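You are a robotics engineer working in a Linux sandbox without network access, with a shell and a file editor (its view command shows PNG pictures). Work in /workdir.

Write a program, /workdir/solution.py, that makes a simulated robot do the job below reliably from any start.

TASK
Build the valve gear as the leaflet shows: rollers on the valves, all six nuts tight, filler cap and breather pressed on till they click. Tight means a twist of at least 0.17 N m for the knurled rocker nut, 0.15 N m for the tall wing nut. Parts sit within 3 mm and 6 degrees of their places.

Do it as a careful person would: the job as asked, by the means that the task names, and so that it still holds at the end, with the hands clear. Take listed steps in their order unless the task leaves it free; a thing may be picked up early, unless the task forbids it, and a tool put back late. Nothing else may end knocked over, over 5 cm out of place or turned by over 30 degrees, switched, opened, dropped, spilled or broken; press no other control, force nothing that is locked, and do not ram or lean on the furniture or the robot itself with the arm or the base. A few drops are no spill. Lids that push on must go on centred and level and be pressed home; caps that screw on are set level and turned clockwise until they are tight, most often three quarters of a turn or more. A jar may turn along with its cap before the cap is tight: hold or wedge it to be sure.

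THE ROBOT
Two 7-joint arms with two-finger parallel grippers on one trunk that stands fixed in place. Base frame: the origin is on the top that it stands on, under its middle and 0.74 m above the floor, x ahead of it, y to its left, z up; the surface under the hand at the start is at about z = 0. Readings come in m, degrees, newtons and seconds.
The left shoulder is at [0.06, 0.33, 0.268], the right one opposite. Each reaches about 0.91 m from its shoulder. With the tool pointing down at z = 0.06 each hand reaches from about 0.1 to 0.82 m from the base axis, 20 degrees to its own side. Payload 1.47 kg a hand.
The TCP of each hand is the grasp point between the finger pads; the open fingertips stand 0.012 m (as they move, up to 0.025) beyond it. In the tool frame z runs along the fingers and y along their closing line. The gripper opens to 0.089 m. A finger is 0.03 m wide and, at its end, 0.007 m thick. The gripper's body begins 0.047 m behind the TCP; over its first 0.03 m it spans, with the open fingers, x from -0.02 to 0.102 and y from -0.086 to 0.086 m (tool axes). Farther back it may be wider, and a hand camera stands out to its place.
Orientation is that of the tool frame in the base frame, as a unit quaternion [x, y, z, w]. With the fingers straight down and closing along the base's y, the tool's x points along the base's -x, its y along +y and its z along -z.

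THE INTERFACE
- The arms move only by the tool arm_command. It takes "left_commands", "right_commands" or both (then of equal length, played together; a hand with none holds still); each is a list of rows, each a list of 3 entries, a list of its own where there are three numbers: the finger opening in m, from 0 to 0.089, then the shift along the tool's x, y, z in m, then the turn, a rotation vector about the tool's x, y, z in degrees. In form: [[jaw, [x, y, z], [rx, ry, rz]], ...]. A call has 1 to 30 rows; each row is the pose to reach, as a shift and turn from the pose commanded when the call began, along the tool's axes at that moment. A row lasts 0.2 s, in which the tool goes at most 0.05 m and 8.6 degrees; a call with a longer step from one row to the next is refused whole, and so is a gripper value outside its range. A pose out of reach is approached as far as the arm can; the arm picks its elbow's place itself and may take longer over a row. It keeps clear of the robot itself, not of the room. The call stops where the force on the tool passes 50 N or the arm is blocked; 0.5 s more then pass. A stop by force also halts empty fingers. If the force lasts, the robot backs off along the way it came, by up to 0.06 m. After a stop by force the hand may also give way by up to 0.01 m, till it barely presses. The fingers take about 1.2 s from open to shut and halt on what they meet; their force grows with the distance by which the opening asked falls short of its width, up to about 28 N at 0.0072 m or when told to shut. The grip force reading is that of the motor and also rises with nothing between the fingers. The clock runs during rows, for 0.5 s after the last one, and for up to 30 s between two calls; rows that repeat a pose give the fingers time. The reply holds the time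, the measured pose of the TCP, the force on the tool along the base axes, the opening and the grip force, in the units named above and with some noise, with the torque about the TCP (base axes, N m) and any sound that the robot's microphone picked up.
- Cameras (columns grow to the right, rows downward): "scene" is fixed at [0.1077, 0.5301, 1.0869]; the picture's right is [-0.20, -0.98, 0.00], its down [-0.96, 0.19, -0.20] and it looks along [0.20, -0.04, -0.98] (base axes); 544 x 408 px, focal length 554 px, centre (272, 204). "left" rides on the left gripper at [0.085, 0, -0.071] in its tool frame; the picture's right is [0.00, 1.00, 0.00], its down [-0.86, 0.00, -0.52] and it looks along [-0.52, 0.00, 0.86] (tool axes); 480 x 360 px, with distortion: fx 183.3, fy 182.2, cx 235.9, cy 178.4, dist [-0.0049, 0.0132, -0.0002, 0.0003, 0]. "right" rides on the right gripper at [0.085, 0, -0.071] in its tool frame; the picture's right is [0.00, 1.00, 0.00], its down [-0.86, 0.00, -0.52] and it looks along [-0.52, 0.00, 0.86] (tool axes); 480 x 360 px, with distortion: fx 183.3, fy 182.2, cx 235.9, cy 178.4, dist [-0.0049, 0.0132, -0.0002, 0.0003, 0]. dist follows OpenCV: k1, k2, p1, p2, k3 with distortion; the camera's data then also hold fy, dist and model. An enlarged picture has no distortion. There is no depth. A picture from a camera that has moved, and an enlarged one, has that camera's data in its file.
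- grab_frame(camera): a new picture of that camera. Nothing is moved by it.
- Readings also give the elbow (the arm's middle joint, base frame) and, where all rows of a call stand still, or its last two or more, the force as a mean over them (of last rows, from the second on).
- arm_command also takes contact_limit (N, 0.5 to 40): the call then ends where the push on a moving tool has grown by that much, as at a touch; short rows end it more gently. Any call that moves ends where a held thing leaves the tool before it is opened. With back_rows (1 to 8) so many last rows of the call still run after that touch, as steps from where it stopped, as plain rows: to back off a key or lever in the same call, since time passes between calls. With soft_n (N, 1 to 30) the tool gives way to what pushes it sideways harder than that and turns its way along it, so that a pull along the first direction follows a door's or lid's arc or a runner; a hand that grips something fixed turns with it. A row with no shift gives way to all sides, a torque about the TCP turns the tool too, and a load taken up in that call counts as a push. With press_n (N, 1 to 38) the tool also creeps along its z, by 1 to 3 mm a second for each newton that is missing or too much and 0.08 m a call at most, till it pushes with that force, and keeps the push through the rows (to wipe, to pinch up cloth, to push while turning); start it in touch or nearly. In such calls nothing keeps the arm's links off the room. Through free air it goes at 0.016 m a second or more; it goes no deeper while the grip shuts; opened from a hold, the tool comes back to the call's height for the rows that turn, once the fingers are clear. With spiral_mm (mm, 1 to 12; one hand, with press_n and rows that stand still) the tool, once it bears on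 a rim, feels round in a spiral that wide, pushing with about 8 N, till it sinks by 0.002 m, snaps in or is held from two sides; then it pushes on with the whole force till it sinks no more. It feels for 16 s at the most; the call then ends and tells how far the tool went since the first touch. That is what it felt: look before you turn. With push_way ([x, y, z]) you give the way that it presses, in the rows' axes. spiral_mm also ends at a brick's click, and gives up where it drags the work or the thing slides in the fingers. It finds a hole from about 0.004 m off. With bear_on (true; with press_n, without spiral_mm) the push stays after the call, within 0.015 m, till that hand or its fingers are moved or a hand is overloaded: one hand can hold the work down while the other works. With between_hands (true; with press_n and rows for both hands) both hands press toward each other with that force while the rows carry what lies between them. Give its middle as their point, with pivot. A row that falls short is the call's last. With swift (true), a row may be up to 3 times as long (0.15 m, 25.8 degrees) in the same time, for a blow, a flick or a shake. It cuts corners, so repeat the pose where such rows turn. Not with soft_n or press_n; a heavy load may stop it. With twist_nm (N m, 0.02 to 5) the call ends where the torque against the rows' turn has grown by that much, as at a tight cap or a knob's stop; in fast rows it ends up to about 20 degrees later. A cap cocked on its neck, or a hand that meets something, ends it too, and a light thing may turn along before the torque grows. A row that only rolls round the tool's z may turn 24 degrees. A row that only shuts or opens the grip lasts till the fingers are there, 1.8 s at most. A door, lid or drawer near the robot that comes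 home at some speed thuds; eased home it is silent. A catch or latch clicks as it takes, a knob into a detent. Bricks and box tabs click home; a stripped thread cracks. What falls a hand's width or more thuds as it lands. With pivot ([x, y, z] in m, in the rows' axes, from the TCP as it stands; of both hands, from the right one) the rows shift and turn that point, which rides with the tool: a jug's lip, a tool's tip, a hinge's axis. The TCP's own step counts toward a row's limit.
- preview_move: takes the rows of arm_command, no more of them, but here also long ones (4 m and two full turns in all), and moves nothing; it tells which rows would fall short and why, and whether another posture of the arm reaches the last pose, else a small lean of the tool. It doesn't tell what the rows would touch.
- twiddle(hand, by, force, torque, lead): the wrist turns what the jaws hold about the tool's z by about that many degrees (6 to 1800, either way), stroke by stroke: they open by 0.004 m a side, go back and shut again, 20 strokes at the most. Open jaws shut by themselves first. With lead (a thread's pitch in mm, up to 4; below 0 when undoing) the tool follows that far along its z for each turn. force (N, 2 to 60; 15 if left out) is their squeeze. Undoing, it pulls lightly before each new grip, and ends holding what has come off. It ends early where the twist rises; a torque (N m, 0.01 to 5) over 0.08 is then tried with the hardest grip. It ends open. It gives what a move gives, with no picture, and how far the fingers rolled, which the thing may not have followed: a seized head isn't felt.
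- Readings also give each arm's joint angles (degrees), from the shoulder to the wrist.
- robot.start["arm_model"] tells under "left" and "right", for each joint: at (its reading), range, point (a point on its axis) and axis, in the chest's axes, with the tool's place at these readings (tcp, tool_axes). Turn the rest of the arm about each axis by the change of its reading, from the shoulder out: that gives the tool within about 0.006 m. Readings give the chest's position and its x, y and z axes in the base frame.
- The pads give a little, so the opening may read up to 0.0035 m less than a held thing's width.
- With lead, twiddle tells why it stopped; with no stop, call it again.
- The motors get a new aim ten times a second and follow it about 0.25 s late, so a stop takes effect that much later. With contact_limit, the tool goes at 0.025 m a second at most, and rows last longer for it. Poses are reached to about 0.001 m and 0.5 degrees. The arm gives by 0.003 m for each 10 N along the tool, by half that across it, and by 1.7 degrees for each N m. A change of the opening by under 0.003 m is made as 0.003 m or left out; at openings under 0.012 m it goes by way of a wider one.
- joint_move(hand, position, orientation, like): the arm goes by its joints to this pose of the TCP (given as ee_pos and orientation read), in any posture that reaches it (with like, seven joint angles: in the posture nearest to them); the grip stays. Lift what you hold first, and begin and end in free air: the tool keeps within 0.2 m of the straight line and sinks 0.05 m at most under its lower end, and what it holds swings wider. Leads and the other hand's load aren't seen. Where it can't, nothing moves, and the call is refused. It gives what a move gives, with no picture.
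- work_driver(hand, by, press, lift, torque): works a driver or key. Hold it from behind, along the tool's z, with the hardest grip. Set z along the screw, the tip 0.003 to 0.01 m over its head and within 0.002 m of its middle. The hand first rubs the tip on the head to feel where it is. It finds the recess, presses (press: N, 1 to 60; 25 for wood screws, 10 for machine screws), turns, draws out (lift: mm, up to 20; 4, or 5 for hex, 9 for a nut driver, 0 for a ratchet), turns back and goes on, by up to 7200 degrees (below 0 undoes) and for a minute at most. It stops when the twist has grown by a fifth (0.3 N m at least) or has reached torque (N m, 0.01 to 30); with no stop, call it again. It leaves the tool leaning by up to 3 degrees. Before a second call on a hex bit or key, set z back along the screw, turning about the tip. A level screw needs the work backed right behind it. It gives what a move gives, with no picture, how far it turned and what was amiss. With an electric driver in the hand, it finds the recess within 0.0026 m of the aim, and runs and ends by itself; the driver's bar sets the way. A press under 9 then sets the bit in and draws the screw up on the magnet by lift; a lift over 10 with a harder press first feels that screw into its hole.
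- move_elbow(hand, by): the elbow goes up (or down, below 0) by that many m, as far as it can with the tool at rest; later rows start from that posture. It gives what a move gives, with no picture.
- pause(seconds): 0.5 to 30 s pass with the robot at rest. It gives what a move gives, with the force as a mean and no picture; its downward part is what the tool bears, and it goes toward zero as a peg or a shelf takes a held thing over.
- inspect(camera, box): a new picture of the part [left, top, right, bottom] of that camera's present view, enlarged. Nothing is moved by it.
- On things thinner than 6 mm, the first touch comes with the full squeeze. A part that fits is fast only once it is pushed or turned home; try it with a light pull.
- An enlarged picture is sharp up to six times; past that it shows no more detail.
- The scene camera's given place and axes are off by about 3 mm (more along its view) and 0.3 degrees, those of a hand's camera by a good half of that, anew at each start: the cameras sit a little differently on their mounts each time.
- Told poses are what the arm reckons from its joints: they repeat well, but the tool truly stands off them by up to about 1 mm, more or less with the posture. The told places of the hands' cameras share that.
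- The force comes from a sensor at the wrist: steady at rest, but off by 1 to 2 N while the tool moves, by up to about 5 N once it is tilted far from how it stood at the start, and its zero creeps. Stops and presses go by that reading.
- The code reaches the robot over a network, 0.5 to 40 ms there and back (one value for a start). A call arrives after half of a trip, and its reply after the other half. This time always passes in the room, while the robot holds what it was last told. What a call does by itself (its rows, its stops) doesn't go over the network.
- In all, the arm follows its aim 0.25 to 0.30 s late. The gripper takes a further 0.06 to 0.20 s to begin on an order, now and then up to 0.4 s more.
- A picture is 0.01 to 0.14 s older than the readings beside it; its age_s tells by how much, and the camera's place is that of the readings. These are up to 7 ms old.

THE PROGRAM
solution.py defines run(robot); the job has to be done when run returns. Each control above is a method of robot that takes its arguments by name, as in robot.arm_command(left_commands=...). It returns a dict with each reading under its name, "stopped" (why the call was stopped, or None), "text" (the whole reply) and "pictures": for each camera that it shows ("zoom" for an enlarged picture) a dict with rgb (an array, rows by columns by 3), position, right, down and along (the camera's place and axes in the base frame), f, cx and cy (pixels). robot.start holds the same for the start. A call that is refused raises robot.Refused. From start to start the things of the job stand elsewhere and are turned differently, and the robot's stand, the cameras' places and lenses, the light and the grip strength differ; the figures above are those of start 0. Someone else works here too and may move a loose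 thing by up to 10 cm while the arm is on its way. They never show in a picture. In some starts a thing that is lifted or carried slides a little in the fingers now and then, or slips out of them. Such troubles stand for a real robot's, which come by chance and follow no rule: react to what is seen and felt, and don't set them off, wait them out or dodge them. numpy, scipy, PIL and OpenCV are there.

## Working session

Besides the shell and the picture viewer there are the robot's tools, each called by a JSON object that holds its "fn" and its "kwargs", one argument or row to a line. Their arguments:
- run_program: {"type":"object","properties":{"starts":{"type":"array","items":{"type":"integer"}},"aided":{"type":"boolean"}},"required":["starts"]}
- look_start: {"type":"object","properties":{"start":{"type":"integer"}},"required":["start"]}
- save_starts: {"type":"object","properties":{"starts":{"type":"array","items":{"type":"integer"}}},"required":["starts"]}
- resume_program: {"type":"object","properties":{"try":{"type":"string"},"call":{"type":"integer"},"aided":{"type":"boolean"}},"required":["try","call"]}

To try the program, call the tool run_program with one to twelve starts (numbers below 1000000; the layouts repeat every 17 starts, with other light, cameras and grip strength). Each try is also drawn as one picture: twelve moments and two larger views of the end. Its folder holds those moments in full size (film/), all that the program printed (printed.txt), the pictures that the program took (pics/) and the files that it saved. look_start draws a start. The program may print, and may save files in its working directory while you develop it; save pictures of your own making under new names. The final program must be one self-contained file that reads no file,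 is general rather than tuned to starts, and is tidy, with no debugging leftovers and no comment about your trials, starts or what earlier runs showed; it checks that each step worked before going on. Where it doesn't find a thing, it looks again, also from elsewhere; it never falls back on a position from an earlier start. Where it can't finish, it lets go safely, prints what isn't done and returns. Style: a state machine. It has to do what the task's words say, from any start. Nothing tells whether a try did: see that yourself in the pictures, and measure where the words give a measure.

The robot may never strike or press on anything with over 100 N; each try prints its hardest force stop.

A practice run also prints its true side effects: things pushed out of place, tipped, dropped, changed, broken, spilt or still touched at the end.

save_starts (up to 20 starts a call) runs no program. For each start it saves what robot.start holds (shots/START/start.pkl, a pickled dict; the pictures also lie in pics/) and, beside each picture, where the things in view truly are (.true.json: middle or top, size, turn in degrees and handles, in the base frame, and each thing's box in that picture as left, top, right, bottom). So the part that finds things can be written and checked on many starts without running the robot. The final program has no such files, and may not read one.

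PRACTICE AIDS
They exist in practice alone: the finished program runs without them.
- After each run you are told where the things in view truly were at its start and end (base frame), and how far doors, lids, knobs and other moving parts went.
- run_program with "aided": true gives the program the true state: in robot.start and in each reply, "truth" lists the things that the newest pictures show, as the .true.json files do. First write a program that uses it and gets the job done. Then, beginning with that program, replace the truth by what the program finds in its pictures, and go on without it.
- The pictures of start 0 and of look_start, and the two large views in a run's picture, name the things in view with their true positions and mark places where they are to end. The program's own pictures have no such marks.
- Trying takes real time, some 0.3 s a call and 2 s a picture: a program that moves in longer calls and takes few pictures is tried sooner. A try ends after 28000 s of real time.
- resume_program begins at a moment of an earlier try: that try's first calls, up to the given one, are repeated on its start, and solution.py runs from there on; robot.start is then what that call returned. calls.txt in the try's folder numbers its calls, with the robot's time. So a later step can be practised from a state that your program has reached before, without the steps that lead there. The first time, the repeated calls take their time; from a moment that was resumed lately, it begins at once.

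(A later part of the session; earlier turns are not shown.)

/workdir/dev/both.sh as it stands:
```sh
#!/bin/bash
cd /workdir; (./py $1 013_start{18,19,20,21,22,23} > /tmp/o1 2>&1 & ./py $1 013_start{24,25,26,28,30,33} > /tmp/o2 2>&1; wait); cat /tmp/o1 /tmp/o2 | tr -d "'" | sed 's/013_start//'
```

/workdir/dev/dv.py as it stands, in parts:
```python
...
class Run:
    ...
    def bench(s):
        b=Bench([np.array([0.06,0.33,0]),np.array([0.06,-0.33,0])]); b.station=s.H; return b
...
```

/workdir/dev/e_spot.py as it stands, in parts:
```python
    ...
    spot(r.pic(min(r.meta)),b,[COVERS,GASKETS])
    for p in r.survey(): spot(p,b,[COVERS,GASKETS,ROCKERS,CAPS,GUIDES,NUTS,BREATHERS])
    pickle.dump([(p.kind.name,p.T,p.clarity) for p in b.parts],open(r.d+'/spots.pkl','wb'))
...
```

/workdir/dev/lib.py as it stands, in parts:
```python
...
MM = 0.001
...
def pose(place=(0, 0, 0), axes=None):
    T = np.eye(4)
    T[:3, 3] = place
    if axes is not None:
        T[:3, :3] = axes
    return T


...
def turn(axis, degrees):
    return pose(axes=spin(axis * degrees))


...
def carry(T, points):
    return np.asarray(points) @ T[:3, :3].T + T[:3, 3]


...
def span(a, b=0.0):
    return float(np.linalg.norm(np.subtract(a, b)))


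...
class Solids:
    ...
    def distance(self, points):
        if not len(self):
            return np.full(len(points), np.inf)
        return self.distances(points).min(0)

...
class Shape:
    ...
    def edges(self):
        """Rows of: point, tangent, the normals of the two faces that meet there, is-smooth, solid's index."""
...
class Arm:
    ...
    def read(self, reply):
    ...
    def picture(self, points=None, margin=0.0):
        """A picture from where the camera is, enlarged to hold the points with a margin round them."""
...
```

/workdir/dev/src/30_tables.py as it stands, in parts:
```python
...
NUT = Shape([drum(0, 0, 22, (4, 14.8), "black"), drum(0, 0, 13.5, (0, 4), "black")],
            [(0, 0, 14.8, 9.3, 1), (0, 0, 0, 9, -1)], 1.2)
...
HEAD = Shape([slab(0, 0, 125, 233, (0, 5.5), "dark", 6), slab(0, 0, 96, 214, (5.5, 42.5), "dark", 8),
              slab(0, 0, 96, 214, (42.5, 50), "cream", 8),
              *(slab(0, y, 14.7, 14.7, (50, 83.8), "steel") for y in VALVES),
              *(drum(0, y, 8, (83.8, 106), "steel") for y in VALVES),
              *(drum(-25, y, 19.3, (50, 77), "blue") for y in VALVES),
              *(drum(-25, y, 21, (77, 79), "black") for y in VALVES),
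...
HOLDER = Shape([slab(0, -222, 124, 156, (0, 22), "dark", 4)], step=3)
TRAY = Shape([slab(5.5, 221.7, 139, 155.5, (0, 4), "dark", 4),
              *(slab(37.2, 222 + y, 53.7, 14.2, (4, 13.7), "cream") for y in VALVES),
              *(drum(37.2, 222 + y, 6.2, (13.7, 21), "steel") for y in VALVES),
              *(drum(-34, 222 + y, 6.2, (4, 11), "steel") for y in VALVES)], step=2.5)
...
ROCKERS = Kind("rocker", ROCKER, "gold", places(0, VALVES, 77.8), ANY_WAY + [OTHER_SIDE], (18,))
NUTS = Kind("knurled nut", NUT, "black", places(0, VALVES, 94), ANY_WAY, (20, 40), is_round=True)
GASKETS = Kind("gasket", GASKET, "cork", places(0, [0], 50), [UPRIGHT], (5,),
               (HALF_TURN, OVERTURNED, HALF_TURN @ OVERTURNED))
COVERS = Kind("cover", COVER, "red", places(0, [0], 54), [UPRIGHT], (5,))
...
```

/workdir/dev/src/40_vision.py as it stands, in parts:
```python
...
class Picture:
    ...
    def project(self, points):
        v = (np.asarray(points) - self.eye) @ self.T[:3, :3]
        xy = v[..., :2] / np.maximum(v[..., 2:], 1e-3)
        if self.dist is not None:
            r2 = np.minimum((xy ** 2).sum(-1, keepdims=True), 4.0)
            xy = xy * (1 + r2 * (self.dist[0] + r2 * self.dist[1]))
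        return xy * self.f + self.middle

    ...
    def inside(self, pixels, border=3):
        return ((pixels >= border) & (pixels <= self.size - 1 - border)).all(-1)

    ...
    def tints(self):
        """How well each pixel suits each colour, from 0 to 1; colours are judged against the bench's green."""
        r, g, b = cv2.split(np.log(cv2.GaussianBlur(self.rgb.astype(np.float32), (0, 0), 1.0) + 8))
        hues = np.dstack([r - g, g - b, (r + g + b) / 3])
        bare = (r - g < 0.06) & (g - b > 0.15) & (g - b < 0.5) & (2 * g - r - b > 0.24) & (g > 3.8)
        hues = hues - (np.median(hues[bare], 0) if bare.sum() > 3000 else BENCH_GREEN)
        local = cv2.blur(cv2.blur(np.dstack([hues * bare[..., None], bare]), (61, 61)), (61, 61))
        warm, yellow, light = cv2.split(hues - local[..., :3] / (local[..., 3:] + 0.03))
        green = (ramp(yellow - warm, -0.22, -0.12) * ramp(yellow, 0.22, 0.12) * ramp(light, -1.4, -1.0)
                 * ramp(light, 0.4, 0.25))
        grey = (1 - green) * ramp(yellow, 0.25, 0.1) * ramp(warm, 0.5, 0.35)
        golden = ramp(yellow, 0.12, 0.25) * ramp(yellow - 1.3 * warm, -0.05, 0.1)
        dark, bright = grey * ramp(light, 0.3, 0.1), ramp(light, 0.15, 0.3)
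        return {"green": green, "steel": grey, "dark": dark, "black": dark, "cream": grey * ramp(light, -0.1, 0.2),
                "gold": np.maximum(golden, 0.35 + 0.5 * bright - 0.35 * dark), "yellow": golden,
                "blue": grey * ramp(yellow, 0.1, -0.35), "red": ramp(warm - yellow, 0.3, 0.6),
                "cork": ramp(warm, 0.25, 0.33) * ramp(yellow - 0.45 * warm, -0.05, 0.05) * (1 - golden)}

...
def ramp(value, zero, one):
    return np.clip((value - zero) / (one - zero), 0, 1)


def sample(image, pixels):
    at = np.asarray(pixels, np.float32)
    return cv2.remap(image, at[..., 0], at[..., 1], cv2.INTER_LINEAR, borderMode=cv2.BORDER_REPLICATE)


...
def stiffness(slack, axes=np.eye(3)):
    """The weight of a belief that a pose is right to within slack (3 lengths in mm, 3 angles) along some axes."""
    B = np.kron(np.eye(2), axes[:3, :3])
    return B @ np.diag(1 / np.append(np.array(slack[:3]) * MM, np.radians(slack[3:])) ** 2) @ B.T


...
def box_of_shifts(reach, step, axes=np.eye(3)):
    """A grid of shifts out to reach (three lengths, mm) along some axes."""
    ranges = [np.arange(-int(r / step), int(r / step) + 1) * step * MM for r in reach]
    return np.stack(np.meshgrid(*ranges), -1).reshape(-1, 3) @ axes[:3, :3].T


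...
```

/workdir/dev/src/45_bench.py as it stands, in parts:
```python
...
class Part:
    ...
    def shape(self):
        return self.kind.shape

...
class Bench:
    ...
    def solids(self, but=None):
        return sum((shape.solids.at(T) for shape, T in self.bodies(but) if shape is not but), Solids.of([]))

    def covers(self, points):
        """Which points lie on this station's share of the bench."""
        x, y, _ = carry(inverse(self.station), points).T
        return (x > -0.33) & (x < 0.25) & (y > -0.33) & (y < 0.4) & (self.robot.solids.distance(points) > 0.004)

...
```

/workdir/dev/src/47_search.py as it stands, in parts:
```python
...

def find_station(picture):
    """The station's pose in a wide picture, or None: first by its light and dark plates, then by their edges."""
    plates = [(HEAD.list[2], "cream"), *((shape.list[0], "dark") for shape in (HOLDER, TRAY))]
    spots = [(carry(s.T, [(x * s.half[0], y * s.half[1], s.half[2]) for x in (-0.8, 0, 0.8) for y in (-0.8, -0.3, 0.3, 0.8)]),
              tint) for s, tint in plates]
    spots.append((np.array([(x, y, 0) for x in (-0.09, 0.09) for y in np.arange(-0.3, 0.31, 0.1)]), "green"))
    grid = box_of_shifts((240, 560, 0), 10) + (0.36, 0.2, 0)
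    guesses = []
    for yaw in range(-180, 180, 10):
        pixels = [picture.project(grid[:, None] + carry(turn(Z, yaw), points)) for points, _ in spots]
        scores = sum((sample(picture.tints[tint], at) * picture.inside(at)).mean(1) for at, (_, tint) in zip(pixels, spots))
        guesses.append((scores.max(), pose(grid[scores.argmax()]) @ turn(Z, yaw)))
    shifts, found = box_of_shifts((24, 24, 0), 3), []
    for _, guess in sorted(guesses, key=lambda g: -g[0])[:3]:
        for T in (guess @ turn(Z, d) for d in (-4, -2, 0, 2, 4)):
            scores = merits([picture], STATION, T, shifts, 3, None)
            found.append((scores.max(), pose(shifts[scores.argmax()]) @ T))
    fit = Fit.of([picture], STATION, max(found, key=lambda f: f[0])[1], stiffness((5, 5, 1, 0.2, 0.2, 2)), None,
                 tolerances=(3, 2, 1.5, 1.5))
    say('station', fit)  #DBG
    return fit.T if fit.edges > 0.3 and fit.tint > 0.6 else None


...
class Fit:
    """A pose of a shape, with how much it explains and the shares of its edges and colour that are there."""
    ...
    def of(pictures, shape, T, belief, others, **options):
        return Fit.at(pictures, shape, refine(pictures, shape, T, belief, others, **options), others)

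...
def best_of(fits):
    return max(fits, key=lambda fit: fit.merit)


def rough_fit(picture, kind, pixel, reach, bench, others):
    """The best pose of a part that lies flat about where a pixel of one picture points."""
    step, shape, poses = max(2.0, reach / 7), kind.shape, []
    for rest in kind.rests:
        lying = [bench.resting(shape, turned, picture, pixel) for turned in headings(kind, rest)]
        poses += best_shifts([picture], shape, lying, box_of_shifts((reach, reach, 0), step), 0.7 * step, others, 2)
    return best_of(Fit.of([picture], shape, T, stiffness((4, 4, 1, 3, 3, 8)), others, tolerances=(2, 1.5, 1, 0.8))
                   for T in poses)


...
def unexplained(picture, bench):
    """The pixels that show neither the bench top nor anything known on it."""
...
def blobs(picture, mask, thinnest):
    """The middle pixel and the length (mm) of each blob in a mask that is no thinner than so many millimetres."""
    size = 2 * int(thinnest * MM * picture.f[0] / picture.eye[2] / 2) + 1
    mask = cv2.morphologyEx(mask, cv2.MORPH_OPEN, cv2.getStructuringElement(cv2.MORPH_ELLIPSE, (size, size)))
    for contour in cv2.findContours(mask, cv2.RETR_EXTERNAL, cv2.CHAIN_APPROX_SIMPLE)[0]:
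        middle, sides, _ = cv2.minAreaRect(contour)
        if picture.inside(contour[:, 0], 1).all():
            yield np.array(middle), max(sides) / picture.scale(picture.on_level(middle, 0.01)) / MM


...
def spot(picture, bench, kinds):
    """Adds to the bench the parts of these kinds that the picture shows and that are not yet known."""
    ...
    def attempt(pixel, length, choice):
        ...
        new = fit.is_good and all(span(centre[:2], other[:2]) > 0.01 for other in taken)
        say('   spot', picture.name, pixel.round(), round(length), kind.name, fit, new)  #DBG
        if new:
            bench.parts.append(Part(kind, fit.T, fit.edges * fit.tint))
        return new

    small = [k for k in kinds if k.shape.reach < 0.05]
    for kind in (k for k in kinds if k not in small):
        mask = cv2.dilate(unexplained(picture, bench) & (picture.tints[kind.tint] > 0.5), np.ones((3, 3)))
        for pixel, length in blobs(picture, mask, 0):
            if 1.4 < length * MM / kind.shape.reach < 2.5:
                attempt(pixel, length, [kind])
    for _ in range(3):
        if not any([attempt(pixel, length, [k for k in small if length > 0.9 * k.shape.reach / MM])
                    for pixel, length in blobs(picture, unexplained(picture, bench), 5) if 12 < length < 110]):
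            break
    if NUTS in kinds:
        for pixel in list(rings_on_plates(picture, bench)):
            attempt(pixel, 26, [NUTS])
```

```bash
cd /workdir; python3 - <<'E'
f='dev/src/47_search.py'; s=open(f).read()
a=s.index('def find_station'); b=s.index("    shifts, found = box_of_shifts((24")
s=s[:a]+'''def sweep(picture, patches, places):
    """The likeliest poses, over some places and all headings, of patches: points that should be bright in an image."""
    guesses = []
    for yaw in range(-180, 180, 10):
        scores = 0
        for points, image in patches:
            pixels = picture.project(places[:, None] + carry(turn(Z, yaw), points))
            scores = scores + (sample(image, pixels) * picture.inside(pixels)).mean(1) / len(patches)
        guesses.append((scores.max(), pose(places[scores.argmax()]) @ turn(Z, yaw)))
    return sorted(guesses, key=lambda guess: -guess[0])


def find_station(picture):
    """The station's pose in a wide picture, or None: first by its light and dark plates, then by their edges."""
    pattern = np.array([(x, y, 1) for x in (-0.8, 0, 0.8) for y in (-0.8, -0.3, 0.3, 0.8)])
    patches = [(carry(plate.T, pattern * plate.half), picture.tints[plate.colour])
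               for plate in (HEAD.list[2], HOLDER.list[0], TRAY.list[0])]
    beside = [(x, y, 0) for x in (-0.09, 0.09) for y in np.arange(-0.3, 0.31, 0.1)]
    guesses = sweep(picture, patches + [(beside, picture.tints["green"])], box_of_shifts((240, 560, 0), 10) + (0.36, 0.2, 0))
'''+s[b:]
s=s.replace("in sorted(guesses, key=lambda g: -g[0])[:3]:","in guesses[:3]:")
a=s.index("        mask = cv2.dilate(unexplained"); b=s.index("    for _ in range(3):\n        if not any")
s=s[:a]+'''        points, normals, colours, _ = kind.shape.skin
        points = points[(normals[:, 2] > 0.9) & (colours == kind.tint)]
        places = carry(bench.station, box_of_shifts((330, 400, 0), 10))
        places = places[bench.covers(places) & picture.inside(picture.project(places))]
        image = cv2.blur(unexplained(picture, bench) * picture.tints[kind.tint], (5, 5))
        if len(places) and image.sum() > 100:
            score, T = sweep(picture, [(points[::len(points) // 50] + 0.005 * Z, image)], places)[0]
            if score > 0.4:
                attempt(picture.project(carry(T, kind.shape.centre)), 2 * kind.shape.reach / MM + 16, [kind])
'''+s[b:]
s=s.replace("if 12 < length < 110]","if 12 < length < 120]")
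open(f,'w').write(s)
f='dev/src/40_vision.py'; s=open(f).read()
s=s.replace('"cork": ramp(warm, 0.25, 0.33) * ramp(yellow - 0.45 * warm, -0.05, 0.05) * (1 - golden)','"cork": ramp(warm, 0.17, 0.27) * ramp(yellow - 0.45 * warm, -0.12, 0.0) * (1 - golden)')
open(f,'w').write(s)
f='dev/src/45_bench.py'; s=open(f).read()
s=s.replace('''        return (x > -0.33) & (x < 0.25) & (y > -0.33) & (y < 0.4) & (self.robot.solids.distance(points) > 0.004)''','''        return ((x > -0.33) & (x < np.where(y < 0.22, 0.245, 0.32)) & (y > -0.33) & (y < 0.4)
                & (self.robot.solids.distance(points) > 0.004))''')
open(f,'w').write(s)
f='dev/e_spot.py'; s=open(f).read()
s=s.replace("spot(p,b,[COVERS,GASKETS,ROCKERS","spot(p,b,[k for k in (COVERS,GASKETS) if not any(q.kind is k for q in b.parts)]+[ROCKERS")
open(f,'w').write(s)
E
rm -f /tmp/spot.log; dev/both.sh dev/e_spot.py;  awk '/^==/{n=$2} /gasket|cover/{print n,$0}' /tmp/spot.log | cut -c10-150 | sort | grep -E "^(21|26)|False"
```

```text
18 10s maxerr 5.8 minedges 0.40 [MISS rocker [0.273, 0.643, 0.014] ] [ther [ 64 -92] 0.51]
19 14s maxerr 3.3 minedges 0.53 [] [ther [79 68] 0.61,  cap [ -36 -218] 0.73, uide [ 37 281] 0.36,  nut [ 43 109] 0.21]
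20 13s maxerr 3.4 minedges 0.35 [MISS rocker [0.281, 0.738, 0.017] ] [ther [ -16 -129] 0.58,  cap [ -37 -222] 0.68]
21 12s maxerr 3.9 minedges 0.38 [MISS rocker [0.411, 0.417, 0.011] , MISS pushrod guide [0.437, 0.42, 0.005] ] [ cap [ -10 -212] 0.72, ther [ 72 -68] 0.57]
22 13s maxerr 3.3 minedges 0.38 [MISS rocker [0.328, 0.435, 0.018] ] [ther [-86 -85] 0.50]
23 15s maxerr 4.0 minedges 0.33 [] [ther [113 -21] 0.46,  cap [ -27 -220] 0.81]
24 13s maxerr 4.7 minedges 0.39 [MISS rocker [0.274, 0.596, 0.016] ] [ther [-195  148] 0.85,  cap [ -14 -228] 0.72,  nut [112  82] 0.29]
25 11s maxerr 3.0 minedges 0.40 [MISS rocker [0.328, 0.495, 0.018] ] [ther [-44 136] 0.41,  cap [ -37 -226] 0.86]
26 17s maxerr 10.0 minedges 0.29 [] [ther [134 244] 0.20,  cap [ -20 -222] 0.75, ther [ -46 -289] 0.28, ther [-140  -94] 0.79]
28 14s maxerr 2.6 minedges 0.45 [] [ther [75 23] 0.47,  cap [ -37 -216] 0.68]
30 14s maxerr 7.1 minedges 0.38 [] [ther [-138  103] 0.61,  cap [ -10 -223] 0.62]
33 14s maxerr 2.6 minedges 0.41 [] [ cap [ -18 -210] 0.34, ther [ -75 -110] 0.43]
21    spot 4 [218. 187.] 262 cover <(418.1,254.1,0.3) yaw -0.2 tilt 3.1 m902 e0.48 t0.79> True
21    spot 4 [332. 172.] 248 gasket <(392.7,577.5,4.1) yaw 169.6 tilt 3.4 m1470 e0.80 t0.98> True
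26    spot 4 [250. 175.] 262 cover <(384.3,330.6,-0.1) yaw 9.7 tilt 0.2 m572 e0.50 t0.58> True
26    spot 4 [390. 175.] 248 gasket <(399.4,737.1,4.6) yaw 0.7 tilt 1.7 m979 e0.82 t0.88> True
26    spot 5 [248. 189.] 262 cover <(429.2,332.9,-0.1) yaw 7.9 tilt 3.1 m1067 e0.49 t0.84> True
26    spot 5 [367. 192.] 248 gasket <(450.9,680.3,4.4) yaw 0.5 tilt 1.2 m1183 e0.78 t0.99> True
```

```bash
cd /workdir; python3 - <<'E'
f='dev/src/47_search.py'; s=open(f).read()
s=s.replace("max(sides) / picture.scale","span(sides) / picture.scale").replace("and the length (mm) of each blob","and the diagonal (mm) of each blob").replace("if 12 < length < 120]","if 16 < length < 140]").replace("length > 0.9 * k.shape.reach / MM","length > k.shape.reach / MM")
s=s.replace("stiffness((4, 4, 1, 3, 3, 8)), others, tolerances=(2, 1.5, 1, 0.8))\n                   for T in poses)","belief, others, tolerances=(2, 1.5, 1, 0.8)) for T in poses)")
s=s.replace("    return best_of(Fit.of([picture], shape, T, belief","    belief = stiffness((4, 4, 1 + 0.05 * shape.reach / MM, 3, 3, 8))\n    return best_of(Fit.of([picture], shape, T, belief")
s=s.replace("attempt(pixel, 26, [NUTS])","attempt(pixel, 2 * NUT.reach / MM, [NUTS])")
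open(f,'w').write(s)
E
rm -f /tmp/spot.log; dev/both.sh dev/e_spot.py; grep -rh -i "twiddle\|twist\|rolled" runs/00[89]*/ runs/010*/ --include=*.txt | cut -c1-420 | tail -12
```

```text
18 12s maxerr 5.6 minedges 0.40 [MISS rocker [0.273, 0.643, 0.014] ] [ther [ 65 -93] 0.54]
19 15s maxerr 3.5 minedges 0.53 [] [ther [80 66] 0.64,  cap [ -36 -218] 0.72, uide [ 37 282] 0.27,  nut [ 43 108] 0.23]
20 13s maxerr 3.4 minedges 0.36 [MISS rocker [0.281, 0.738, 0.017] ] [ther [ -16 -129] 0.58,  cap [ -38 -222] 0.67]
21 15s maxerr 3.3 minedges 0.38 [] [ cap [ -11 -213] 0.85, ther [ 73 -68] 0.60]
22 13s maxerr 2.7 minedges 0.38 [MISS rocker [0.328, 0.435, 0.018] ] [ther [-88 -84] 0.55]
23 14s maxerr 3.4 minedges 0.35 [] [ther [114 -22] 0.48,  cap [ -28 -220] 0.85]
24 13s maxerr 3.1 minedges 0.40 [MISS rocker [0.274, 0.596, 0.016] ] [ther [-194  148] 0.93,  cap [ -15 -229] 0.83,  nut [111  82] 0.29]
25 13s maxerr 3.2 minedges 0.41 [MISS rocker [0.328, 0.495, 0.018] ] [ther [-45 137] 0.41,  cap [ -37 -226] 0.89]
26 16s maxerr 8.1 minedges 0.29 [] [ cap [ -20 -222] 0.76, ther [ -46 -289] 0.28, ther [-141  -94] 0.84]
28 14s maxerr 2.5 minedges 0.45 [] [ther [76 21] 0.52,  cap [ -37 -216] 0.67]
30 16s maxerr 4.8 minedges 0.38 [] [ther [-139  101] 0.73,  cap [ -10 -223] 0.69]
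33 15s maxerr 2.4 minedges 0.41 [] [ cap [ -18 -210] 0.35, ther [ -76 -110] 0.45]
tw t 346.6 [0.2898, 0.1124, 0.1341] F [0.2, 0.0, -0.2] T [0.0, 0.03, 0.0] w 0.0346 0.1 ['fingers rolled: 1150.0', 'strokes: 7']
tw t 407.5 [0.2891, 0.1136, 0.1317] F [0.1, 0.1, -0.2] T [-0.02, 0.02, 0.0] w 0.0346 0.1 ['fingers rolled: 900.0', 'strokes: 6']
tw t 451.4 [0.2896, 0.1118, 0.13] F [0.1, 0.2, 0.1] T [-0.04, 0.02, 0.0] w 0.0346 0.1 ['fingers rolled: 362.0', 'strokes: 5', 'stopped: the twist at the wrist rose to the torque asked for']
tw t 541.2 [0.2895, 0.0727, 0.135] F [0.1, 0.2, 0.1] T [-0.04, 0.01, 0.0] w 0.0346 0.0 ['fingers rolled: 970.0', 'strokes: 6']
tw t 602.3 [0.2894, 0.0728, 0.1316] F [-0.1, 0.1, 0.1] T [-0.02, -0.01, 0.0] w 0.0346 0.0 ['fingers rolled: 900.0', 'strokes: 6']
tw t 657.4 [0.2895, 0.0721, 0.1299] F [0.2, 0.3, 0.1] T [-0.05, 0.04, 0.0] w 0.0346 0.0 ['fingers rolled: 543.0', 'strokes: 6', 'stopped: the twist at the wrist rose to the torque asked for']
201 346.6 s twiddle
202 407.5 s twiddle
203 451.4 s twiddle
224 541.2 s twiddle
225 602.3 s twiddle
226 657.4 s twiddle
```

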